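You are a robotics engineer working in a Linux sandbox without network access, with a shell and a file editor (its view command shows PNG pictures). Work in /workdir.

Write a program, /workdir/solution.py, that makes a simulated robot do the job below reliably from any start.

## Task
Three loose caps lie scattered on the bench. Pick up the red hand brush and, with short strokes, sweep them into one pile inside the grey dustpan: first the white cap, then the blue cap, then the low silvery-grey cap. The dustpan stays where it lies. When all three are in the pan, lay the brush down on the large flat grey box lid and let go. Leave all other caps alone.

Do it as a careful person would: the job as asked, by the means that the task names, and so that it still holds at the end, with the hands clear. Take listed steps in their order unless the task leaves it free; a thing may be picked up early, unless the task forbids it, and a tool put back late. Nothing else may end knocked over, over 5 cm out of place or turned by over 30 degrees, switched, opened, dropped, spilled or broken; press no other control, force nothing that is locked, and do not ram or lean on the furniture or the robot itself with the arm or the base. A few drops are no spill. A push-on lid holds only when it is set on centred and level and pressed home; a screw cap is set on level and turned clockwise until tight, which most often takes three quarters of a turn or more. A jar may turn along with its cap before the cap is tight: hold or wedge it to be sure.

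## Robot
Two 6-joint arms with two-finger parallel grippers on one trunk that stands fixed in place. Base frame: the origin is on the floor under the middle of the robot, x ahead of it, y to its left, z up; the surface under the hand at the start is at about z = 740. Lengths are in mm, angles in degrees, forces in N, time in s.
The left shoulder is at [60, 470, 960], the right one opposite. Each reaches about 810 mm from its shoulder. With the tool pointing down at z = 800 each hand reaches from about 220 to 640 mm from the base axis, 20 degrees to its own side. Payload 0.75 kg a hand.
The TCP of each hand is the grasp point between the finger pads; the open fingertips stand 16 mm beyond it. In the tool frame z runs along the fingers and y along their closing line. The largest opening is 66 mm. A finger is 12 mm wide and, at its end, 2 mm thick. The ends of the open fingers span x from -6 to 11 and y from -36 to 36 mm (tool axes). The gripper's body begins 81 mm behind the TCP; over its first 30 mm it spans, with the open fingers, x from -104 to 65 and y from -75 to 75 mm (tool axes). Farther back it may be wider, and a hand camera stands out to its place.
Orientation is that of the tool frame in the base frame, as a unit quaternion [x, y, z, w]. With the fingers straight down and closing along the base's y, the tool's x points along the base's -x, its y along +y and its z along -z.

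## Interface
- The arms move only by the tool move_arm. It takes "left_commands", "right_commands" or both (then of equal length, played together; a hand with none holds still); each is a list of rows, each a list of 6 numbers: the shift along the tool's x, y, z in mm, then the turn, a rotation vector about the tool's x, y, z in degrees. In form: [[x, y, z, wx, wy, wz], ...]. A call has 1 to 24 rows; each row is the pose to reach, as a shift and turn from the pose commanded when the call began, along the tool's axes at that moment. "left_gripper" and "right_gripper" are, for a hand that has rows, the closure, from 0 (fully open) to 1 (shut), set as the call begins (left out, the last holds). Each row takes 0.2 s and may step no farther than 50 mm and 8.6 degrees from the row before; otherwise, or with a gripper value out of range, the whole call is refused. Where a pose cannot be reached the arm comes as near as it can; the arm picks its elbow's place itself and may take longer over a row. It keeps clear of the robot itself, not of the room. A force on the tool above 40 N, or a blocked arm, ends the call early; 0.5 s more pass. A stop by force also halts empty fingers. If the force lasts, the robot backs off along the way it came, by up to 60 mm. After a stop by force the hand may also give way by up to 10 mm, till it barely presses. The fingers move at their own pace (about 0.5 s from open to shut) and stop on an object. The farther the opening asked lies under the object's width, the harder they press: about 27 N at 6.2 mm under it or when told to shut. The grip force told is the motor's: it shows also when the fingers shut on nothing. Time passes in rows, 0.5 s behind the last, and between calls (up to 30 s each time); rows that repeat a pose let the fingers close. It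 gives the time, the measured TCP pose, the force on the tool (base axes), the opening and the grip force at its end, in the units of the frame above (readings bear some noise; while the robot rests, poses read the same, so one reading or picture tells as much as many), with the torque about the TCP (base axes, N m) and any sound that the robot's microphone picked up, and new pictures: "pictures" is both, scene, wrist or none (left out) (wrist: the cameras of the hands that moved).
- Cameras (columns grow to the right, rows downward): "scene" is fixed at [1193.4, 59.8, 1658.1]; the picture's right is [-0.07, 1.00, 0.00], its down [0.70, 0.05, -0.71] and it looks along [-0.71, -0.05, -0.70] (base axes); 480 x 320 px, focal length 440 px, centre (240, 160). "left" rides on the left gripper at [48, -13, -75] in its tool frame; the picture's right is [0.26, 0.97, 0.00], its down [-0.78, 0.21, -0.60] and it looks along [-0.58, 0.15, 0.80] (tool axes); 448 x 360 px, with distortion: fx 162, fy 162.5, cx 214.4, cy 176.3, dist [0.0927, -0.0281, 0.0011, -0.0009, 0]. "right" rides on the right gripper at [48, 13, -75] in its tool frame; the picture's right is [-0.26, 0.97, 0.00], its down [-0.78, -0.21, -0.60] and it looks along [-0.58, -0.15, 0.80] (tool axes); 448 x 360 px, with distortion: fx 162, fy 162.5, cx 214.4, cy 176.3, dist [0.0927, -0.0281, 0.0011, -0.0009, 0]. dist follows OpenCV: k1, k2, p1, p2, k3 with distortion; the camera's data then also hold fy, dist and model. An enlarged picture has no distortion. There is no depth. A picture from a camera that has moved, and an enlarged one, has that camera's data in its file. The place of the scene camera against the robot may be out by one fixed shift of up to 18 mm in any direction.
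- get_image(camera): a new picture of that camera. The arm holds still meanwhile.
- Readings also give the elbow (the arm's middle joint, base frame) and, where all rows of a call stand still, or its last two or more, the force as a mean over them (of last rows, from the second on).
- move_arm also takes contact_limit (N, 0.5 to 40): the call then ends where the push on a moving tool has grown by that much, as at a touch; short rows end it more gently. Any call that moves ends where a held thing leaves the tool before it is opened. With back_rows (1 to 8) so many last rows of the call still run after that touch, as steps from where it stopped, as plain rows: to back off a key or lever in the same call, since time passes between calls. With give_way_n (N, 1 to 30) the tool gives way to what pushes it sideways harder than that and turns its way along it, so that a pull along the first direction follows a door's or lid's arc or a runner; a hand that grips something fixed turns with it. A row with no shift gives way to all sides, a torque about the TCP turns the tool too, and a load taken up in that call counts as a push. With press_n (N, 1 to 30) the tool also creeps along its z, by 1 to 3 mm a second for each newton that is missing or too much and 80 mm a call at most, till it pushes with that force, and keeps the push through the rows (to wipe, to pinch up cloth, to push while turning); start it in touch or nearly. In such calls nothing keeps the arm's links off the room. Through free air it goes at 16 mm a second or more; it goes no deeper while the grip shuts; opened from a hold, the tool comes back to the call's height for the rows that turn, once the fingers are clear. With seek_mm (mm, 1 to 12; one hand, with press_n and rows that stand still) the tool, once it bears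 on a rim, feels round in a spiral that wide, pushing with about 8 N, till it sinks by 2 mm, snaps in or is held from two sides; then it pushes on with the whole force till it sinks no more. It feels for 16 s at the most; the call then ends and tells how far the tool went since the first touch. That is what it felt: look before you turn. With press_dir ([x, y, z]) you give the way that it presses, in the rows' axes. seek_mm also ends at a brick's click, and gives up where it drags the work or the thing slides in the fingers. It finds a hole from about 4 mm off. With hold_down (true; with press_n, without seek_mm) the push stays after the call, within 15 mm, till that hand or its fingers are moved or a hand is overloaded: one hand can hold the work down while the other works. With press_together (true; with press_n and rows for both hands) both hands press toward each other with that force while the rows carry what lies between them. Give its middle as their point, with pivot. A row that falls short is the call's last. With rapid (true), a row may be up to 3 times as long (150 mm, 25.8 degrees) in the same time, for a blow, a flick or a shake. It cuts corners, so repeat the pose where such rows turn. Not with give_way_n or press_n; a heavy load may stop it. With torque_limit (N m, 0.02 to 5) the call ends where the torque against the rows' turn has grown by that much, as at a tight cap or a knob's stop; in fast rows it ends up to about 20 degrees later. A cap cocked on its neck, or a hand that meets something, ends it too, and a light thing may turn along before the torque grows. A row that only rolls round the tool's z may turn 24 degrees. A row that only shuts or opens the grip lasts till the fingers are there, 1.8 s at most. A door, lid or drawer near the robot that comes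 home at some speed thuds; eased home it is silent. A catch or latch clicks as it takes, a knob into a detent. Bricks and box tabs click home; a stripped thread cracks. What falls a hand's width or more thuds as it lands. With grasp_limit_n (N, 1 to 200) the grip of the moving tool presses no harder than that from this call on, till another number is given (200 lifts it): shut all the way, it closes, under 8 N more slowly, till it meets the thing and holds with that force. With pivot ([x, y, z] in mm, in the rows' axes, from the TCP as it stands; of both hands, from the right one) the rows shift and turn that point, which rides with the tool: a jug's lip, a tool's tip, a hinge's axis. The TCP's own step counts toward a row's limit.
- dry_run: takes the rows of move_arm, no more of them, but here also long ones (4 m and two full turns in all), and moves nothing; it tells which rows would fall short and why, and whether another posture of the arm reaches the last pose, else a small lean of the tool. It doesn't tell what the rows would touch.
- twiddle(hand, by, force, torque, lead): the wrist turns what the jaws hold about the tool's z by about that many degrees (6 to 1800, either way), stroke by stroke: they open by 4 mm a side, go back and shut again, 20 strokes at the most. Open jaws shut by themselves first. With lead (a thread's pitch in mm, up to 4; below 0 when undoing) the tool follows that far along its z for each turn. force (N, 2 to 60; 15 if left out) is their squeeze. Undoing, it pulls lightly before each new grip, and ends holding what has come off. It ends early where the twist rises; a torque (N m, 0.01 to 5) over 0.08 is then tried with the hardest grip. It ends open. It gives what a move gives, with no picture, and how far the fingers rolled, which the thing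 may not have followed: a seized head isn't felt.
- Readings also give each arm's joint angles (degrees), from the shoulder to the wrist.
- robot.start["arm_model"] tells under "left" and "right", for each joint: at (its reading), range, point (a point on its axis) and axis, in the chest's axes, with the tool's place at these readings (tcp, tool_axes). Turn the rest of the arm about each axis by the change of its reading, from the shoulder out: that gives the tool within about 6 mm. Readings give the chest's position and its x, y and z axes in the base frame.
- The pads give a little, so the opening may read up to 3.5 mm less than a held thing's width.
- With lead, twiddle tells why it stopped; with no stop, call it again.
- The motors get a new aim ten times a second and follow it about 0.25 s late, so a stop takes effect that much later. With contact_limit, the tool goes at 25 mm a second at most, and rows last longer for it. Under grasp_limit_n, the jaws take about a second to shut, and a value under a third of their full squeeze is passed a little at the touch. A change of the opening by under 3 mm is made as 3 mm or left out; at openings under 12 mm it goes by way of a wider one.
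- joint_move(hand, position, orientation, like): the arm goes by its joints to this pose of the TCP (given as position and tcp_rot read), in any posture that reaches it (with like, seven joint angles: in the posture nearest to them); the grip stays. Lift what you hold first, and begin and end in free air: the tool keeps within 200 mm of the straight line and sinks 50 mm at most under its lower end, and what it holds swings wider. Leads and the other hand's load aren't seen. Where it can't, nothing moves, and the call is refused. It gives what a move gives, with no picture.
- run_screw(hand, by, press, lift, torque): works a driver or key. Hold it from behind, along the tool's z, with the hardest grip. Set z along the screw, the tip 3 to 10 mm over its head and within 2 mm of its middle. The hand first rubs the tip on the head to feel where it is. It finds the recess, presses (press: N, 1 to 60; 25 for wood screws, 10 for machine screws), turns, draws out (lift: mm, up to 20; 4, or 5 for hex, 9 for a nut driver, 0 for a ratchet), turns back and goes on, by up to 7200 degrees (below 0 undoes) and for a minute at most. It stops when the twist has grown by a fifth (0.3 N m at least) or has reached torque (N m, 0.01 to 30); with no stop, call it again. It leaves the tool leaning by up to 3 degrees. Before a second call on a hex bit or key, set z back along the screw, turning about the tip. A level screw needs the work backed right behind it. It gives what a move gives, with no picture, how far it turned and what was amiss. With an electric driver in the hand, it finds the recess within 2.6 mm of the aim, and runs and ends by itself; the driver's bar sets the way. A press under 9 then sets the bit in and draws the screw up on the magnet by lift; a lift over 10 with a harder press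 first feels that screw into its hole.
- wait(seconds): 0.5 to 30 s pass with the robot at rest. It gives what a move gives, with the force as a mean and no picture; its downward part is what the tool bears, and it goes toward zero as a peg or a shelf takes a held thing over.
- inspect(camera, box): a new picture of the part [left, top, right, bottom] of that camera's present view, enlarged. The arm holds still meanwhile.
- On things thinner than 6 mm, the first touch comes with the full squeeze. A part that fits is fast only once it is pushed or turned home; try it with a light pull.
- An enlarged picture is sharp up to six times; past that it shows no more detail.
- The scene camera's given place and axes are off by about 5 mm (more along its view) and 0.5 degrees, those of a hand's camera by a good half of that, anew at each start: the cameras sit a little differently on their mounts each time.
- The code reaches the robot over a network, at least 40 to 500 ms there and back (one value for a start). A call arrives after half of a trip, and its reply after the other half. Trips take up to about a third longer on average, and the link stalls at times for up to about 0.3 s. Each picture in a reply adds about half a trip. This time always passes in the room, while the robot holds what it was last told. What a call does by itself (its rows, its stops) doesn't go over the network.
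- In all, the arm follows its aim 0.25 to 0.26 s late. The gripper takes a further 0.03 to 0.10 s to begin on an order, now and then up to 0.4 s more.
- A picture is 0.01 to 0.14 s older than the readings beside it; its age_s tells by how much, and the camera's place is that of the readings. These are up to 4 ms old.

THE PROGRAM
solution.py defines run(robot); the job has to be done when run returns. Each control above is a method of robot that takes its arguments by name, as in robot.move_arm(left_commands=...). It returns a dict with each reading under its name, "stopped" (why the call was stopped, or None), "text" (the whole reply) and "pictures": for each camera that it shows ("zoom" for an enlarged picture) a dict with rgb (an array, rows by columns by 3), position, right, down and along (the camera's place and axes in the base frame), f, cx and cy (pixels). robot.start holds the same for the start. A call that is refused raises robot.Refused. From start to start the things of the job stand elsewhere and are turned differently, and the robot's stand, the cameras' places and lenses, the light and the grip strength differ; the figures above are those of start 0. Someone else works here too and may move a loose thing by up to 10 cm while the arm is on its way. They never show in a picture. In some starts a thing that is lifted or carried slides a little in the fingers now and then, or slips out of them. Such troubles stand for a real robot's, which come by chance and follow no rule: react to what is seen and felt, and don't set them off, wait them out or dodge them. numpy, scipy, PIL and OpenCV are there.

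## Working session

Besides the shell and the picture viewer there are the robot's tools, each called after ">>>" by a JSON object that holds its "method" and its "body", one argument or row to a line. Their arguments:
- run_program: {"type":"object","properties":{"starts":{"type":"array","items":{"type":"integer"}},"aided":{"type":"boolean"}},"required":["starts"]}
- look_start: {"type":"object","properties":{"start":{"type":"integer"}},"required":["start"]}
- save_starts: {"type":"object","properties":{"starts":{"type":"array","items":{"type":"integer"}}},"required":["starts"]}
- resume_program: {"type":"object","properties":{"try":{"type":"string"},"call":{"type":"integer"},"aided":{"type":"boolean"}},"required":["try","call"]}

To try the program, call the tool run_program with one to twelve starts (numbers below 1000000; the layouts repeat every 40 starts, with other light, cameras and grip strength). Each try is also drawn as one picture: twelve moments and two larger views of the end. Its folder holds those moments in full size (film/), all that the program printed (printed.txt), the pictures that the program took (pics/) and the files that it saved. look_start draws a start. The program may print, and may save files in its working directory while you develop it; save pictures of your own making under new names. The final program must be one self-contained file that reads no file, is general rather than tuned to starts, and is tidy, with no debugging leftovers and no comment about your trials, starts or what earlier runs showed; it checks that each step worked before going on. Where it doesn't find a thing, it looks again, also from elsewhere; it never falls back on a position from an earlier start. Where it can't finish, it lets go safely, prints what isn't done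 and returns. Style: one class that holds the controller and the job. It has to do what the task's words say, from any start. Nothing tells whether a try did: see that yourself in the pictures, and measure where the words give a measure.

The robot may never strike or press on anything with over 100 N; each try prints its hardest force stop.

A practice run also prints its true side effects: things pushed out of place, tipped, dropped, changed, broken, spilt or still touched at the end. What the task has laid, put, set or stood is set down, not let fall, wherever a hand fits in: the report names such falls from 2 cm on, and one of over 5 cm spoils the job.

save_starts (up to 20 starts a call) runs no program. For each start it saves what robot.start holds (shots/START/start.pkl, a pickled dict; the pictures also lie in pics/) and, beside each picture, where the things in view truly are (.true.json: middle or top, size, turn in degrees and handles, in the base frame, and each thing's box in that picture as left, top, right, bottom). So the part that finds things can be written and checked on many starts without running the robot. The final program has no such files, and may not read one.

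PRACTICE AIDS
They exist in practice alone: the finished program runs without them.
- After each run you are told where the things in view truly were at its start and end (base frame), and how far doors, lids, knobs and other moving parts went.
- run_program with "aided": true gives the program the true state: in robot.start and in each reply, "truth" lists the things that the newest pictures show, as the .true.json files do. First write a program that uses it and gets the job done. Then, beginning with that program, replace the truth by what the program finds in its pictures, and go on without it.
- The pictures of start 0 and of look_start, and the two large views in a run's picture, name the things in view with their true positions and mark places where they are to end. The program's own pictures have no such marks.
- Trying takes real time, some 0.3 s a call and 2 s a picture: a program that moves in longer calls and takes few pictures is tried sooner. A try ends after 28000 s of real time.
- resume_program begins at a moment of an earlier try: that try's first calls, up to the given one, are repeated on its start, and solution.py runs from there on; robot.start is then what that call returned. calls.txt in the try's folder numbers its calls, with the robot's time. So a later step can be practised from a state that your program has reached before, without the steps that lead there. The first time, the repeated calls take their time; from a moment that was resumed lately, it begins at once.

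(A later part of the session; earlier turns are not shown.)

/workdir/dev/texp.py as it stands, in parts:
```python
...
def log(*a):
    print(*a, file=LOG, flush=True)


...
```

```bash
cd /workdir; cat > dev/f.sh <<'E'
#!/bin/bash
# f.sh RUN from to : compact log
grep -v -E "\] (look|track_caps|sweep_stroke|search_brush)" /workdir/runs/$1/log.txt | sed -E 's/np.float64//g; s/ +/ /g; s/next_stroke [a-z]+ /  > /; s/find_cap //; s/pan\[[^]]*\]\/-?[0-9]+ e\[[^]]*\]\/-?[0-9.]+ age [0-9a-z]+ //; s/\. / /g; s/\.\]/]/g; s/\[ /[/g; s/\.0 / /g; s/ [0-9]+s\]/]/' | cut -c1-125 | sed -n "${2:-9},${3:-999}p"
E
chmod +x dev/f.sh; dev/f.sh 051_start217 14 104
```

```text
[32] take left w 21.6 drop [(-13.0)]
[33] white[598 -27] e[-6 1] slide 2.5 w 21.6
[33]   > at [464.3 -3.3] dir -100 turn -30 L 35 hold [-1 92 3 0] price 71.9
[36] white[600 -68] e[5 -7] slide 2 w 21.6 OFF along 4 side 9
[36]   > at [502.6 -15.4] dir -160 turn -90 L 85 hold [-1 116 14 -28] price 70.6
[39] white[516 -91] e[-3 -2] slide 4 w 21.6 OFF along 2 side -6
[39]   > at [496.2 -102.5] dir 177 turn -112 L 80 hold [-1 116 14 -28] price 67.7
[42] white[439 -95] e[-4 -1] slide 5 w 21.6 OFF along -3 side 8
[43] find_pan pan[444 410]/-71 e[-8 2]/0.4
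[44] white[439 -95] e[-4 -1] slide 12 w 21.6
[53] put brush[460 20]/-30/r0/z0 e[-11 -1]/-2.0
[54] check_brush left True brush[467 20]/-27/r0/z0 e[-4 -1]/0.5
[58] take left w 21.6 drop [(-1.0)]
[58]   > at [474 -171.4] dir 49 turn 120 L 70 hold [1 120 25 0] price 65.6
[61] white[483 -45] e[-5 -3] slide -2 w 21.6 OFF along -3 side -1
[61]   > at [441.2 -112.5] dir 109 turn 180 L 120 hold [1 120 25 -28] price 63.2
[64] white[448 66] e[-2 -4] slide 0 w 21.6 OFF along -4 side -4
[64]   > at [325.1 -108.9] dir 154 turn -135 L 90 hold [1 120 25 -28] price 60.0
[67] white[380 100] e[0 -7] slide -1 w 21.6 OFF along -13 side -1
[67]   > at [270 -162.3] dir 154 turn -135 L 35 hold [1 120 25 -14] price 57.9
[70] white[353 113] e[-3 -5] slide -3 w 21.6 OFF along -5 side 1
[71] find_pan pan[446 409]/-71 e[-5 1]/0.5
[72] white[351 116] e[-5 -2] slide 4 w 21.6
[72]   > at [245.1 -187.3] dir 117 turn -172 L 25 hold [1 25 3 14] price 48.4
[75] white[342 135] e[-3 -2] slide 3 w 21.6 OFF along -4 side -1
[75]   > at [223.8 -189.1] dir 154 turn -135 L 60 hold [1 120 25 0] price 44.2
[79] white[286 159] e[-9 -2] slide 4 w 21.6 OFF along 0 side 3
[79]   > at [181.5 -235.6] dir 147 turn -142 L 25 hold [1 120 25 14] price 42.2
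[83] white[266 172] e[-9 -2] slide 5 w 21.6 OFF along -1 side 0
[83]   > at [162.6 -250.3] dir 95 turn 165 L 95 hold [-1 60 3 14] price 32.5
[86] white[267 272] e[-3 4] slide 0 w 21.6 OFF along 5 side -9
[86]   > at [72.1 -213.5] dir 132 turn -158 L 15 hold [-1 25 3 0] price 28.7
[89] white[255 284] e[-3 2] slide 4 w 21.6 OFF along 2 side 1
[89]   > at [57.4 -221.5] dir -86 turn -15 L 20 hold [1 120 25 0] price 27.9
[92] white[254 268] e[-4 1] slide 8 w 21.6 OFF along -3 side -2
[102] put brush[660 380]/-75/r0/z0 e[-13 2]/1.0
[103] check_brush left True brush[666 383]/-76/r0/z0 e[-7 5]/0.0
[107] take left w 21.6 drop [(-8.0)]
[107]   > at [74.1 -225.9] dir -94 turn -22 L 25 hold [1 120 25 -14] price 29.0
[111] white[252 254] e[-3 4] slide 0.5 w 21.6 OFF along -10 side -2
[111]   > at [86.8 -233.7] dir 79 turn 150 L 15 hold [-1 120 25 14] price 28.8
[114] white[254 267] e[-7 -1] slide 4 w 21.6 OFF along -2 side 0
[114]   > at [74.8 -227.4] dir -94 turn -22 L 25 hold [1 120 25 -14] price 28.7
[117] white[254 253] e[-4 3] slide 3 w 21.6 OFF along -11 side 1
[117]   > at [88.1 -231.6] dir 79 turn 150 L 15 hold [-1 120 25 28] price 28.7
[121] white[255 262] e[-9 -2] slide 11 w 21.6 OFF along -5 side 2
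[131] put brush[320 -140]/-105/r0/z0 e[-5 4]/-1.0
[132] check_brush left True brush[322 -143]/-104/r0/z1 e[-3 1]/0.3
[136] take left w 21.6 drop [(-14.0)]
[136]   > at [80 -228.5] dir -94 turn -23 L 20 hold [1 120 25 -14] price 28.6
[139] white[258 254] e[-5 3] slide 7 w 21.6 OFF along -12 side 4
[150] put brush[660 380]/-75/r0/z0 e[-14 2]/-0.0
[151] check_brush left True brush[666 381]/-75/r0/z1 e[-8 3]/0.1
[155] take left w 21.6 drop [(-4.0)]
[155]   > at [89.6 -226.4] dir 146 turn -142 L 15 hold [-1 25 3 0] price 29.0
[158] white[244 263] e[-5 1] slide 0.5 w 22 OFF along 2 side 1
[158]   > at [76.1 -237.8] dir 79 turn 150 L 70 hold [-1 120 25 14] price 27.5
[161] white[250 337] e[-4 0] slide 1 w 21.6 OFF along 4 side 9
[161]   > at [6.9 -208.4] dir -56 turn 15 L 30 hold [1 116 3 -28] price 24.4
[164] white[254 317] e[-11 -4] slide 7 w 21.6 OFF along -11 side -8
[173] put brush[660 380]/-75/r0/z0 e[-12 1]/-3.0
[174] check_brush left True brush[664 382]/-72/r0/z0 e[-8 3]/0.3
[178] take left w 21.6 drop [(-1.0)]
[178]   > at [27.7 -209.7] dir 86 turn 158 L 40 hold [-1 120 25 0] price 25.0
[182] white[265 358] e[-3 0] slide 1 w 21.6 OFF along 1 side -7
[182]   > at [-8 -186.7] dir 94 turn 165 L 40 hold [-1 120 25 28] price 19.7
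[185] white[258 391] e[-13 0] slide 0 w 21.6 OFF along -7 side 5
[185]   > at [-40.3 -182.6] dir 19 turn 90 L 105 hold [-1 120 25 -28] price 15.5
[189] white[356 420] e[-7 -1] slide -2 w 21.6 OFF along -4 side -3
[189]   > at [-37.3 -81.1] dir -49 turn 23 L 120 hold [1 120 25 0] MOUNT gap 9 price 7.5
[194] white[356 414] e[-9 -5] slide 2 w 22 OFF along -21 side -4
[194]   > at [-31.9 -82.3] dir -49 turn 22 L 120 hold [1 120 25 0] MOUNT gap 3 price 8.3
[198] white[357 414] e[-8 -5] slide -13 w 22.2 OFF along -20 side 1
[198]   > at [-32.3 -82 ] dir -49 turn 23 L 120 hold [1 120 25 0] MOUNT gap 4 price 8.0
[202] white[356 412] e[-9 -7] slide -15 w 22.2 OFF along -20 side -2
[202]   > at [-31 -82.8] dir -49 turn 23 L 120 hold [1 120 25 0] MOUNT gap 2 price 8.3
[206] white[356 413] e[-9 -6] slide -15 w 22.2 OFF along -20 side 1
[206]   > at [-32.5 -82.2] dir -49 turn 23 L 120 hold [1 120 25 0] MOUNT gap 4 price 7.7
[210] white[356 413] e[-9 -6] slide -15 w 21.6 OFF along -21 side -0
[210]   > at [-32.6 -82.2] dir -49 turn 23 L 120 hold [1 120 25 0] MOUNT gap 4 price 7.7
[214] white[356 413] e[-9 -6] slide -15 w 21.6 OFF along -21 side 0
[214]   > at [-32.3 -81.6] dir -49 turn 22 L 120 hold [1 120 25 0] MOUNT gap 4 price 7.7
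[218] white[356 413] e[-9 -6] slide -15 w 21.6 OFF along -21 side -0
[218]   > at [-32.5 -81.7] dir -49 turn 22 L 120 hold [1 120 25 0] MOUNT gap 4 price 7.7
[222] white[356 413] e[-9 -6] slide -15 w 21.6 OFF along -21 side -0
[222]   > at [-32.5 -81.7] dir -49 turn 22 L 120 hold [1 120 25 0] MOUNT gap 4 price 7.7
[226] white[355 413] e[-10 -6] slide -15 w 21.6 OFF along -21 side -0
[226]   > at [-32.5 -82.1] dir -41 turn 30 L 110 hold [1 120 25 0] MOUNT gap 4 price 7.9
[230] white[355 412] e[-10 -7] slide 21 w 21.6 OFF along -22 side -1
[243] put brush[680 380]/-45/r0/z0 e[352 73]/-37.0
[244] check_brush left False brush[680 380]/-45/r0/z0 e[352 73]/-37.0
```

```bash
cd /workdir && cat src/a_head.py src/b_move.py
```

```text
"""Sweep three caps into a dustpan with a hand brush, then lay the brush on the box lid.

The hand cameras keep a map of the bench in a Kalman filter, which also learns by how much the
joints differ from their readings. The left hand sweeps: after every stroke it looks at the cap
and plans the rest of the way anew. The right hand fetches the brush and lays it on the lid.

Lengths are in mm, angles in radians, poses are 4 x 4 matrices in the base frame. The brush's
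frame has its origin on the bristle tips under its middle and x toward its head. The pan's frame
has its origin in the middle of the lip's edge and x into the pan.
"""
from itertools import permutations, product
from types import SimpleNamespace as Record

import cv2
import numpy as np
from scipy.spatial.transform import Rotation

DEG = np.pi / 180
ALL_ROUND = np.arange(0, 360, 4) * DEG

# The arms.
SIDE = {"left": 1.0, "right": -1.0}
UPPER_ARM, UPPER_BEND, FOREARM, HAND = np.hypot(59.55, 300), np.arctan2(59.55, 300), 300.0, 199.7
REACH, EASY_REACH, LEAST_RADIUS = 596.0, 520.0, 215.0  # of the wrist, from the shoulder
JOINT_LOW = np.array([-170, -100, 8, -100, 12, -162]) * DEG
JOINT_HIGH = np.array([170, 66, 170, 100, 122, 162]) * DEG
JOINT_STOPS = np.array([[-174, -103, 3, -174, -104, -174], [174, 69, 177, 174, 125, 174]]) * DEG
FRICTION = np.array([0.17, 0.58, 0.5, 0.2, 0.22, 0.24]) * DEG  # dead band of each joint
FRICTION_BY_LOAD = np.array([0, 0.075, 0, 0.05, 0.1, 0]) * DEG  # its growth for each N m
SAG = np.array([0, 0.165, 0.09, 0.6, 0.4, 0]) * DEG  # give that the readings show, for each N m
FLEX = np.array([0, -0.03, 0.05, 0.1, 0.7, 0]) * DEG  # give that they don't show
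STALL_LOAD, MOST_LOAD = 12.35, 11.9  # N m: under which a shoulder can't rise, and the most it is given
PLATFORM_X, PLATFORM_TOP = 175.0, 833.0  # front and top of the robot's own platform

# The things.
BENCH, BENCH_DEPTH = 740.0, 715.0
CAPS = {"white": 26.0, "blue": 26.0, "grey": 17.0}  # heights, in the order of sweeping
CAP_RADIUS = 29.0
PAN_DEPTH, PAN_HALF, PAN_LIP, PAN_LENGTH = 219.0, 122.5, 46.0, 343.0
LID_HALF, LID_HEIGHT = np.array([159.0, 119.0]), 18.0
HANDLE_HEIGHT, HANDLE_RADIUS, TUFT_TIP = 63.0, 11.0, 136.0
BRUSH_WEIGHT, BRUSH_MIDDLE = 2.8, (30, 0, 50)  # N, and where it acts
# The ways in which the brush can rest (on its bristles, either side, its back): height, pitch, roll.
RESTS = [(0, 0, 0), (18, 0, 90 * DEG), (18, 0, -90 * DEG), (69, 3.4 * DEG, np.pi)]

# The work.
TRANSIT = 848.0  # the lowest point of a travelling hand or brush stays above this
GRIP_ALONG, GRIP_HEIGHT, GRIP_TILT = -42.0, 61.0, 40 * DEG  # the handle's end then rests under the camera
SINK = 4 * DEG  # the brush's tip is commanded this much too low; it floats on the bench
MOST_SLIDE = 6.5  # once the brush has slid this far in the fingers, it is set down and taken anew
RUN_UP, LONGEST = 20.0, 120.0  # of a stroke
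LIP_GAP, FLICK_FROM, FLICK_TO = 15.0, -50.0, 16.0  # measured from where the cap meets the lip
OVER_LIP = -22.0  # a cap whose middle is deeper than this has mounted the lip
# Ways to hold the brush to a cap: side of the cap, place along the brush, pitch, roll.
HOLDS = np.array([(side, along, pitch * DEG, roll * DEG) for side in (1, -1) for roll in (0, 14, -14, 28, -28)
                  for along, pitch in ((25, 3), (60, 3), (92, 3), (116, 3), (116, 14), (120, 25))])
CELL, LEVELS = 2.5, np.array([0, 18, 26, 34, 42, 50, 58, 66])  # of the map of free room
CORNER, CELLS = np.array([-200.0, -1000.0]), (600, 840)

# The filter's state: six numbers for each entry.
SLOT = {name: slice(6 * i, 6 * i + 6) for i, name in enumerate(
    ["left", "right", "left camera", "right camera", "wobble", "bench", "pan", "lid", "brush", *CAPS])}
JOINT_SPREAD = np.array([1.0, 0.45, 0.45, 2.3, 1.4, 2.0]) * DEG
MOUNT_SPREAD = np.array([2.2, 2.2, 3.5, 0.25 * DEG, 0.25 * DEG, 0.25 * DEG])
WOBBLE_SPREAD = np.array([0.15, 0.08, 0.08, 0.25, 0.2, 0.1]) * DEG


def rot_x(a):
    c, s = np.cos(a), np.sin(a)
    return np.array([[1, 0, 0], [0, c, -s], [0, s, c]])


def rot_y(a):
    c, s = np.cos(a), np.sin(a)
    return np.array([[c, 0, s], [0, 1, 0], [-s, 0, c]])


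def rot_z(a):
    c, s = np.cos(a), np.sin(a)
    return np.array([[c, -s, 0], [s, c, 0], [0, 0, 1]])


def frame(position, axes=np.eye(3)):
    pose = np.eye(4)
    pose[:3, :3], pose[:3, 3] = axes, position
    return pose


def place(state):
    """The pose for x, y, z, yaw, pitch, roll."""
    return frame(state[:3], rot_z(state[3]) @ rot_y(state[4]) @ rot_x(state[5]))


def tool(position, heading, tilt, roll=0.0):
    """A tool pose with the fingers pointing down, and forward along the heading by tilt."""
    return frame(position, rot_z(heading) @ rot_x(roll) @ rot_y(np.pi - tilt))


def shifted(pose, by):
    return frame(pose[:3, 3] + by, pose[:3, :3])


def raised(pose, by):
    return shifted(pose, [0, 0, by])


def tipped(pose, angle):
    return pose @ frame([0, 0, 0], rot_y(angle))


def apply(pose, points):
    return np.asarray(points, float) @ pose[:3, :3].T + pose[:3, 3]


def local(pose, points):
    return (np.asarray(points, float) - pose[:3, 3]) @ pose[:3, :3]


def way(angle):
    return np.array([np.cos(angle), np.sin(angle), 0.0])


def wrap(angle):
    return (angle + np.pi) % (2 * np.pi) - np.pi


def norm(vectors):
    return np.linalg.norm(vectors, axis=-1)


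def turn_between(a, b):
    return Rotation.from_matrix(a[:3, :3].T @ b[:3, :3]).as_rotvec()


def grid(low, high, step, z):
    x, y = np.meshgrid(np.arange(low[0], high[0], step), np.arange(low[1], high[1], step), indexing="ij")
    return np.stack([x, y, np.full_like(x, z)], -1).astype(float)


def shoulder(hand):
    return np.array([60, 470 * SIDE[hand], 960])


def wrist(hand, pose):
    """The place of the wrist as seen from the shoulder."""
    return pose[:3, 3] - HAND * pose[:3, 2] - shoulder(hand)


def links(hand, q):
    """The axes of turret, forearm, wrist and tool, and the places of elbow and wrist."""
    mirror = -SIDE[hand]
    turret = rot_z(mirror * q[0])
    fore = turret @ rot_y(q[1] + q[2])
    rolled = fore @ rot_z(mirror * q[3])
    elbow = turret @ rot_y(q[1] + UPPER_BEND)[:, 2] * UPPER_ARM
    return turret, fore, rolled, rolled @ rot_y(q[4]) @ rot_z(mirror * q[5]), elbow, elbow + FOREARM * fore[:, 2]


def forward(hand, q):
    *_, axes, _, centre = links(hand, q)
    return frame(shoulder(hand) + centre + HAND * axes[:, 2], axes)


def inverse(hand, pose):
    """The joint angles for a pose; beyond reach, those of the stretched arm."""
    mirror, w = -SIDE[hand], wrist(hand, pose)
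    azimuth = np.arctan2(w[1], w[0])
    cosine = np.clip((w @ w - UPPER_ARM ** 2 - FOREARM ** 2) / (2 * UPPER_ARM * FOREARM), -1, 1)
    bend = np.arccos(cosine)
    lean = np.arctan2(norm(w[:2]), w[2]) - np.arctan2(FOREARM * np.sin(bend), UPPER_ARM + FOREARM * cosine)
    rest = (rot_z(azimuth) @ rot_y(lean + bend)).T @ pose[:3, :3]
    return np.array([mirror * azimuth, lean - UPPER_BEND, bend + UPPER_BEND,
                     mirror * np.arctan2(rest[1, 2], rest[0, 2]), np.arccos(np.clip(rest[2, 2], -1, 1)),
                     mirror * np.arctan2(rest[2, 1], -rest[2, 0])])


def gravity(hand, q):
    """The torque of the arm's weight about each joint, in N m."""
    turret, fore, rolled, axes, elbow, centre = links(hand, q)
    masses = np.array([0.8, 0.8, 0.9])
    places = np.array([0.6 * elbow, elbow + 150 * fore[:, 2], centre + axes @ [-15, 0, 85]])
    joints = [(turret[:, 2], 0, 0), (turret[:, 1], 0, 0), (turret[:, 1], elbow, 1),
              (-SIDE[hand] * fore[:, 2], elbow, 2), (rolled[:, 1], centre, 2), (-SIDE[hand] * axes[:, 2], centre, 2)]
    levers = [(axis, masses[first:] @ (places[first:] - pivot)) for axis, pivot, first in joints]
    return 9.81e-3 * np.array([axis[1] * lever[0] - axis[0] * lever[1] for axis, lever in levers])


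def shoulder_load(hand, pose, grip, x=0.0, y=0.0):
    """The torque, in N m, with which the shoulder bears arm and brush when the pose is shifted by x and y."""
    wx, wy, wz = wrist(hand, pose).tolist()
    radius = np.maximum(np.hypot(x + wx, y + wy), 1)
    elbow = UPPER_ARM * np.cos(np.arccos(np.minimum(np.hypot(radius, wz) / 605.8, 1)) + np.arctan2(wz, radius))
    weight, moment = 12.75, 8.83 * pose[:3, :3] @ [-15, 0, 85]
    if grip is not None:
        weight, moment = weight + BRUSH_WEIGHT, moment + BRUSH_WEIGHT * pose[:3, :3] @ (local(grip, BRUSH_MIDDLE) + [0, 0, HAND])
    return (8.63 * elbow + weight * radius + (float(moment[0]) * (x + wx) + float(moment[1]) * (y + wy)) / radius) / 1000


def platform_gap(point):
    """How far a point 55 mm behind the fingers is from where the robot's platform stops the hand."""
    return point[0] - PLATFORM_X - np.sqrt(np.maximum(0, 68 ** 2 - np.maximum(0, point[2] - PLATFORM_TOP) ** 2))


def reachable(hand, pose, grip=None):
    """Whether the hand can go to a pose and back, with the brush if a grip is given."""
    w, q, corner = wrist(hand, pose), inverse(hand, pose), apply(pose, (-104, 0, -81))
    return bool(norm(w) <= REACH and norm(w[:2]) >= LEAST_RADIUS and (q > JOINT_LOW).all() and (q < JOINT_HIGH).all()
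                and platform_gap(pose[:3, 3] - 55 * pose[:3, 2]) > 0 and shoulder_load(hand, pose, grip) < MOST_LOAD
                and (corner[0] > PLATFORM_X + 12 or corner[2] > PLATFORM_TOP + 12))


def with_wrist(hand, pose, reach, z):
    """The pose, shifted so that the wrist is this far from the shoulder and this high above it."""
    w = wrist(hand, pose)
    return shifted(pose, [*(w[:2] * (np.sqrt(max(reach ** 2 - z ** 2, 1e4)) / norm(w[:2]) - 1)), z - w[2]])


def lifted(hand, pose, by):
    """The pose, raised; by a stretched arm on an arc about the shoulder, the elbow opening a little."""
    w = wrist(hand, pose)
    reach = min(norm(w + [0, 0, by]), 570) if norm(w) < EASY_REACH else min(norm(w) + by / 30, REACH + 5)
    return with_wrist(hand, pose, reach, w[2] + by)


def draw_in(hand, start, goal):
    """Poses by which a stretched arm first raises its shoulder and only then bends its elbow.

    If it did both at once, the joints' friction would read as a force great enough to stop it.
    """
    last, path = inverse(hand, goal), [start]
    while inverse(hand, path[-1])[1] > last[1] - 0.5 * DEG and len(path) < 13:
        path.append(lifted(hand, start, 32 * len(path)))
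    corner = inverse(hand, path[-1])
    count = int(np.ceil(norm(path[-1][:3, 3] - goal[:3, 3]) / 38))
    return path[1:] + [forward(hand, q) for q in np.linspace(corner, last, count + 1)[1:]]


def straight(start, end, mm, degrees, least=1):
    """Poses along the straight line, without its start, in steps of at most mm and degrees."""
    shift, turn = end[:3, 3] - start[:3, 3], turn_between(start, end)
    count = int(np.ceil(max(1, least, norm(shift) / mm, norm(turn) / DEG / degrees)))
    return [frame(start[:3, 3] + t * shift, start[:3, :3] @ Rotation.from_rotvec(t * turn).as_matrix())
            for t in np.arange(1, count + 1) / count]


def swing(hand, start, end):
    """Poses along an arc round the shoulder, on which the hand never turns through its stop."""
    def split(pose):
        w = wrist(hand, pose)
        azimuth, heading = np.arctan2(w[1], w[0]), np.arctan2(-pose[0, 1], pose[1, 1])
        return np.array([norm(w[:2]), azimuth, w[2], wrap(heading - azimuth)]), rot_z(-heading) @ pose[:3, :3]

    def at(t):
        radius, azimuth, z, heading = a + t * (b - a)
        axes = rot_z(azimuth + heading) @ lean_a @ Rotation.from_rotvec(t * turn).as_matrix()
        return frame(shoulder(hand) + radius * way(azimuth) + [0, 0, z] + HAND * axes[:, 2], axes)

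    (a, lean_a), (b, lean_b) = split(start), split(end)
    turn = turn_between(lean_a, lean_b)
    coarse = [at(t) for t in np.linspace(0, 1, 7)]
    pace = max(max(norm(q[:3, 3] - p[:3, 3]) / 42, norm(turn_between(p, q)) / DEG / 7.3)
               for p, q in zip(coarse, coarse[1:]))
    count = max(1, int(np.ceil(6 * pace)))
    return [at(t) for t in np.arange(1, count + 1) / count]


def handle_grip():
    """The tool's pose in the brush's frame when the left hand holds the handle."""
    return tool([GRIP_ALONG, 0, GRIP_HEIGHT], 0, GRIP_TILT)


def pinch(along, z, facing, tilt, roll=0.0):
    """The tool's pose when its fingertips hold the handle here; facing -1 puts the camera on the head's side."""
    axes = rot_x(roll) @ tool([0, 0, 0], np.pi * (facing < 0), facing * tilt)[:3, :3]
    return frame([along, 0, z] - 7 * axes[:, 2], axes)


def rolling(along, side, facing, tilt):
    """Tool poses, over the footprint of a brush on this side, that roll it onto its back.

    The hand takes the square handle over its corners, so that it leans first one way, then the other.
    """
    return [shifted(pinch(along, 22, facing, tilt, side * (a - 135 * DEG)), [0, side * 17 * np.cos(a), 0])
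            for a in np.linspace(94, 176, 15) * DEG]


def eased(hand, grip):
    """The grip as the fingers shut or open: the left hand tips forward, to keep its camera off the handle."""
    return tipped(grip, 7 * DEG * (hand == "left"))


def body_points(grip, opening):
    """Upright discs (x, y, lowest z, radius), in the brush's frame, that cover the brush and the hand."""
    brush = [(x, 0, z, r) for x in (-8, 20, 48, 75, 100, 124) for z, r in ((0, 16), (50, 19))]
    brush += [(x, 0, 52, 12) for x in (-45, -75, -105, -132)]
    hand = [(0, opening / 2 + 8, 16, 8), (58, 25, -72, 14), (30, 72, -81, 10)]
    return np.array(brush + [(*apply(grip, (x, side * y, z)), r) for x, y, z, r in hand for side in (1, -1)])


def brush_at_cap(direction, hold, height):
    """The brush's pose as it pushes a cap of this height that lies on the bench at x = y = 0."""
    side, along, pitch, roll = hold
    heading = direction - side * np.pi / 2
    behind = CAP_RADIUS + 12 + height * np.tan(max(0, -roll))
    tip = (TUFT_TIP - along) * way(heading) - behind * way(direction) + [0, 0, BENCH + 12 * abs(np.sin(roll))]
    return frame(tip, rot_z(heading) @ rot_x(side * roll) @ rot_y(pitch)) @ frame([-TUFT_TIP, 0, 0])


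def cell_offsets(vectors):
    return np.rint(vectors[..., :2] / CELL).astype(int) @ [CELLS[1], 1]


def cells_at(points):
    return cell_offsets(np.clip(points[..., :2] - CORNER, 0, CELL * (np.array(CELLS) - 1)))


def level_at(z):
    """The index of the map of free room that holds for a point at this height, with a margin."""
    return np.maximum(np.searchsorted(LEVELS, z - BENCH - 5, "right") - 1, 0)


def crowding(room):
    """The price of passing something this close."""
    return np.where(room < 2, np.inf, 2.5 * (np.maximum(0, 26 - room) / 18) ** 2)


def free_mask(hand, holding, shape, middle):
    """The part of a hand camera's picture that its own fingers and the brush don't hide."""
    if holding:
        corners = [(-240, -5), (5, -5), (-42, 95), (-42, 122), (-240, 130)]
    else:
        corners = [(-240, -5), (240, -5), (240, 212), (55, 143), (40, 160), (55, 260), (-85, 260), (-45, 140),
                   (-45, 113), (-240, 113)]
    polygon = np.array([(middle + SIDE[hand] * column, row) for column, row in corners], np.int32)
    mask = cv2.fillPoly(np.zeros(shape, np.uint8), [polygon], 1)
    mask[:2], mask[:, :2], mask[:, -2:] = 0, 0, 0
    return mask


def project(lens, camera, points):
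    """The pixels of points; far outside the picture for those behind or beside the camera."""
    seen = local(camera, points)
    x, y = np.moveaxis(seen[..., :2] / np.maximum(seen[..., 2:], 1e-3), -1, 0)
    k1, k2, p1, p2, k3 = lens.dist
    r2 = np.minimum(x * x + y * y, 3.2)
    gain = 1 + r2 * (k1 + r2 * (k2 + r2 * k3))
    x, y = np.clip(x, -3, 3), np.clip(y, -3, 3)
    bent = [x * gain + 2 * p1 * x * y + p2 * (r2 + 2 * x * x), y * gain + p1 * (r2 + 2 * y * y) + 2 * p2 * x * y]
    return np.stack(bent, -1) * lens.focal + lens.centre


def sample(image, pixels):
    """The picture's values at an array of pixels, rows by columns by 2."""
    return cv2.remap(image, pixels.astype(np.float32), None, cv2.INTER_LINEAR, borderMode=cv2.BORDER_REPLICATE)


def grazed(vertices, direction, eye):
    """The two vertices on the outline of a convex prism, each with its outward direction."""
    side = np.cross(direction, vertices.mean(0) - eye)
    side /= norm(side)
    bearing = ((vertices - eye) @ side) / ((vertices - eye) @ np.cross(side, direction))
    return (vertices[bearing.argmax()], side), (vertices[bearing.argmin()], -side)


def brush_edges(eye):
    angles = np.arange(0, 360, 20) * DEG
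    round_ = HANDLE_RADIUS * np.column_stack([0 * angles, np.cos(angles), np.sin(angles)]) + [0, 0, HANDLE_HEIGHT]
    block = np.array(list(product([0], [-17.5, 17.5], [52, 64])))
    axis, edges, bare = np.array([1.0, 0, 0]), [], eye[2] > 52 - 0.8 * abs(eye[1])
    for section, first, last, count in ((round_, -125, -40, 10), (block, -15, 100, 12)):
        edges += [(p + first * axis, p + last * axis, out, count) for p, out in grazed(section, axis, eye)
                  if eye[2] > 20 or section is round_ or (p[1] * eye[1] > 1500 and out[2] > 0)]
    butt = np.array([(-142, 0, HANDLE_HEIGHT), *(round_ - 132 * axis)])
    for end, sign in ((butt, -1), (block * [1, 0.7, 1] + 141 * axis, 1))[:1 + bare]:
        across = np.cross(axis, end.mean(0) - eye)
        across /= norm(across)
        p, out = max(grazed(end, across, eye), key=lambda found: sign * found[1][0])
        p = p - across * ((p - end.mean(0)) @ across)
        edges.append((p - 3 * across, p + 3 * across, out, 5))
    return edges


def pan_edges(eye):
    edges = [((0, -116, 0.5), (0, 116, 0.5), (1, 0, 0), 24), ((PAN_LIP, -108, 5), (PAN_LIP, 108, 5), (-1, 0, 0), 22)]
    if eye[0] < 170:
        edges.append(((216, -100, 3), (216, 100, 3), (1, 0, 0), 10))
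    if eye[0] > 270:
        edges.append(((219, -112, 0), (219, 112, 0), (-1, 0, 0), 10))
    for side in (1, -1):
        edges.append(((4, 121 * side, 2), (30, 121 * side, 4), (0, -side, 0), 6))
        if eye[1] * side < 60:
            edges.append(((70, 120 * side, 3), (190, 120 * side, 3), (0, side, 0), 6))
        if eye[1] * side > 180:
            edges.append(((70, 122 * side, 0), (210, 122 * side, 0), (0, -side, 0), 6))
    return edges


def lid_edges(_eye):
    edges = []
    for axis, side in product((0, 1), (1, -1)):
        out, along = side * np.eye(3)[axis], np.eye(3)[1 - axis] * (LID_HALF[1 - axis] - 20)
        middle = out * (LID_HALF[axis] - 1) + [0, 0, LID_HEIGHT - 1]
        edges.append((middle - along, middle + along, out, 14))
    return edges


def bench_edges(_eye):
    return [((15, 0, 0), (650, 0, 0), (0, 1, 0), 36), ((0, -15, 0), (0, -1000, 0), (-1, 0, 0), 44)]


# For an eye at a place in the thing's frame: its edges as start, end, way to the darker (for the
# brush: less red) side and number of samples. The bench's origin is its near left corner.
EDGES = {"brush": brush_edges, "pan": pan_edges, "lid": lid_edges, "bench": bench_edges}


def edge_samples(name, eye):
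    """Points on a thing's edges, with the edge's direction and the way to its darker side at each."""
    edges = EDGES[name](eye)
    counts = [edge[3] for edge in edges]
    along = np.array([np.subtract(end, start) for start, end, _, _ in edges], float)
    return (np.concatenate([np.linspace(start, end, count) for start, end, _, count in edges]),
            np.repeat(along / norm(along)[:, None], counts, 0), np.repeat([edge[2] for edge in edges], counts, 0))


def ring_response(image, free, step):
    """How well the edges of a plan view agree with a cap's circle round each place, up to 1."""
    image = cv2.GaussianBlur(image, (0, 0), 0.6)
    gx, gy = np.gradient(image, axis=0), np.gradient(image, axis=1)
    xx, yy, xy = (gx * gx).mean(-1), (gy * gy).mean(-1), (gx * gy).mean(-1)
    weight = free / (xx + yy + 0.012 ** 2)
    offsets = grid((-36, -36), (37, 37), step, 0)
    ring = np.exp(-0.5 * ((norm(offsets) - CAP_RADIUS + 0.5) / 2) ** 2)
    ring, twice = ring / ring.sum(), 2 * np.arctan2(offsets[..., 1], offsets[..., 0])
    return sum(cv2.filter2D((part * weight).astype(np.float32), -1, ring * wave, borderType=cv2.BORDER_CONSTANT)
               for part, wave in ((xx - yy, np.cos(twice)), (2 * xy, np.sin(twice))))


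def peaks(score, least, apart, most):
    """The indices of the best local maxima above least."""
    found = np.argwhere((score >= cv2.dilate(score, np.ones((2 * apart + 1,) * 2))) & (score > least))
    return sorted(map(tuple, found), key=lambda index: -score[index])[:most]


class Sweeper:
    """The controller and the job. InterruptedError ends a step that went wrong, RuntimeError the job."""

    def __init__(self, robot):
        self.robot, self.reply = robot, robot.start
        self.state = np.zeros(6 * len(SLOT))
        self.cov = np.zeros((len(self.state),) * 2)
        self.found, self.lens = set(), {}
        self.sent, self.bias = {}, {}  # the pose last commanded, and what each joint has fallen short of it
        for hand in SIDE:
            self.reset(hand, 0, JOINT_SPREAD)
            self.reset(hand + " camera", 0, MOUNT_SPREAD)
            self.rebase(hand)
        self.reset("wobble", 0, WOBBLE_SPREAD)
        self.holder, self.grip = None, None  # the hand with the brush, and its pose in the brush's frame
        self.drops, self.slide = [], 0.0  # how low each picture showed the held brush, and how far it slid
        self.pan_age, self.route = 0, None
        self.swept, self.laid = [], False

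    # ---------------------------------------------------------------- moving

    def reading(self, hand):
        return frame(self.reply[hand + "_position"], Rotation.from_quat(self.reply[hand + "_tcp_rot"]).as_matrix())

    def opening(self, hand):
        return self.reply[hand + "_gripper_width"]

    def pose(self, hand):
        """Where the tool truly is."""
        q = inverse(hand, self.reading(hand))
        return forward(hand, q + self.state[SLOT[hand]] + FLEX * gravity(hand, q))

    def rebase(self, hand):
        """At the start and after a stop, the command is the pose that holds the arm where it is."""
        q = inverse(hand, self.reading(hand))
        self.sent[hand], self.bias[hand] = forward(hand, q - 0.75 * SAG * gravity(hand, q)), np.zeros(6)

    def anchor(self, hand):
        """After a row that fell short the command is unknown; a small move by the joints gives a known one."""
        pose = raised(forward(hand, np.clip(inverse(hand, self.reading(hand)), JOINT_LOW, JOINT_HIGH)), 15)
        try:
            self.reply = self.robot.joint_move(hand=hand, position=pose[:3, 3].tolist(),
                                               orientation=Rotation.from_matrix(pose[:3, :3]).as_quat().tolist(),
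                                               like=self.reply[hand + "_joint angles"])
        except self.robot.Refused:
            return
        if self.reply["stopped"]:
            self.rebase(hand)
        else:
            self.sent[hand] = pose

    def play(self, paths, pictures=False, **options):
        """Command these poses, one to a row."""
        count = max(map(len, paths.values()))
        paths = {hand: path + path[-1:] * (count - len(path)) for hand, path in paths.items()}
        for first in range(0, count, 24):
            call = dict(options)
            for hand, path in paths.items():
                start, part = self.sent[hand], path[first:first + 24]
                call[hand + "_commands"] = [[*local(start, pose[:3, 3]).tolist(),
                                             *(turn_between(start, pose) / DEG).tolist()] for pose in part]
            if pictures and first + 24 >= count:
                call["pictures"] = "wrist"
            self.reply = self.robot.move_arm(**call)
            stopped, short = self.reply["stopped"], "out of reach" in self.reply["text"]
            for hand, path in paths.items():
                self.sent[hand] = path[first:first + 24][-1]
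                if stopped or short:
                    self.rebase(hand)
                if short:
                    self.anchor(hand)
            if self.holder and self.opening(self.holder) < 8:
                self.note_fall()
                raise InterruptedError("the brush left the hand")
            if stopped or short:
                raise InterruptedError(stopped or "a pose was out of reach")

    def move(self, paths, touching=False, **options):
        """Take the tools through these true poses, leading each joint by its sag and friction."""
        mm, degrees = (149, 25) if options.get("rapid") else (49, 8.5)
        rows, ends = {}, {}
        for hand, path in paths.items():
            q, bias = inverse(hand, self.reading(hand)), self.bias[hand]
            load = gravity(hand, q)
            band = FRICTION + FRICTION_BY_LOAD * abs(load)
            pull = np.clip((inverse(hand, self.sent[hand]) + SAG * load + bias - q) / band, -1, 1)
            rows[hand] = [self.sent[hand]]
            for pose in path:
                aim = np.clip(inverse(hand, pose), JOINT_LOW - 2 * DEG, JOINT_HIGH + 2 * DEG)
                load = gravity(hand, aim)
                aim -= self.state[SLOT[hand]] + FLEX * load
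                pull = np.clip(pull + (aim - q) / (0.08 * DEG), -1, 1)
                if len(rows[hand]) == 1:
                    tensed = forward(hand, q - SAG * gravity(hand, q) - bias + 0.9 * pull * band)
                    rows[hand] += straight(rows[hand][-1], tensed, mm, degrees)
                led = np.clip(aim - SAG * load - bias + pull * (FRICTION + FRICTION_BY_LOAD * abs(load)), *JOINT_STOPS)
                spare = STALL_LOAD - shoulder_load(hand, pose, self.grip if self.holder == hand else None)
                slowed = 1 if options.get("rapid") else (q[1] - aim[1]) / DEG / max(0.8, 2.6 * spare)
                rows[hand] += straight(rows[hand][-1], forward(hand, led), mm, degrees, slowed)
                q = aim
            ends[hand] = q, abs(pull) > 0.99
        self.play({hand: poses[1:] for hand, poses in rows.items()}, **options)
        for hand, (aim, sliding) in ends.items():
            miss = inverse(hand, self.reading(hand)) - aim
            if not touching and abs(miss).max() < 2.5 * DEG:
                self.bias[hand] = np.clip(self.bias[hand] + 0.5 * sliding * np.clip(miss, -0.01, 0.01), -0.02, 0.02)

    def relax(self, hand):
        """Take the strain out of the arm, so that it stays where it is when the fingers let go."""
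        q = inverse(hand, self.reading(hand))
        self.play({hand: straight(self.sent[hand], forward(hand, q - SAG * gravity(hand, q)), 12, 3)})

    def set_grip(self, hand, opening, force=200):
        self.play({hand: [self.sent[hand]] * 3}, grasp_limit_n=force, **{hand + "_gripper": float(1 - opening / 66)})

    def aloft(self, hand, pose):
        """The pose, raised so far that hand and brush pass over everything on the bench."""
        points = np.array([(0, 36, 16), (0, -36, 16), (65, 0, -70), (30, 75, -81), (30, -75, -81)], float)
        if self.holder == hand:
            points = np.vstack([points, local(self.grip, body_points(self.grip, 0)[:, :3])])
        return lifted(hand, pose, max(0, TRANSIT - apply(pose, points)[:, 2].min()))

    def descent(self, hand, pose):
        """Poses from high over a pose down to it, the last steps short."""
        top = self.aloft(hand, pose)[2, 3] - pose[2, 3]
        return [lifted(hand, pose, z) for z in (130, 100, 70, 44, 24, 10) if z < top] + [pose]

    def flight(self, hand, target):
        """Poses that lead straight up, and then over to high above the target."""
        start, end = self.pose(hand), self.aloft(hand, target)
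        top = self.aloft(hand, start)
        rise, near, far = top[2, 3] - start[2, 3], wrist(hand, end), wrist(hand, top)
        if norm(wrist(hand, start)) > EASY_REACH and norm(near) < norm(far) + 3:
            top = with_wrist(hand, top, max(norm(near) - 3, EASY_REACH), max(near[2], far[2]))
            lift = draw_in(hand, start, top)
        elif rise > 15:
            lift = [lifted(hand, start, by) for by in np.linspace(0, rise, int(rise / 36) + 2)[1:]] + [top]
        else:
            lift = []
        return lift + [self.aloft(hand, pose) for pose in swing(hand, top, end)]

    def fly(self, hand, target, **options):
        """Fly to high above the target, once the other hand is out of the way."""
        self.rest("left" if hand == "right" else "right")
        self.move({hand: self.flight(hand, target)}, **options)

    def rest(self, hand):
        target = tool([330, 540 * SIDE[hand], 1100], 20 * DEG * SIDE[hand], 0)
        if norm(self.pose(hand)[:3, 3] - target[:3, 3]) > 60:
            self.move({hand: self.flight(hand, target)})
```

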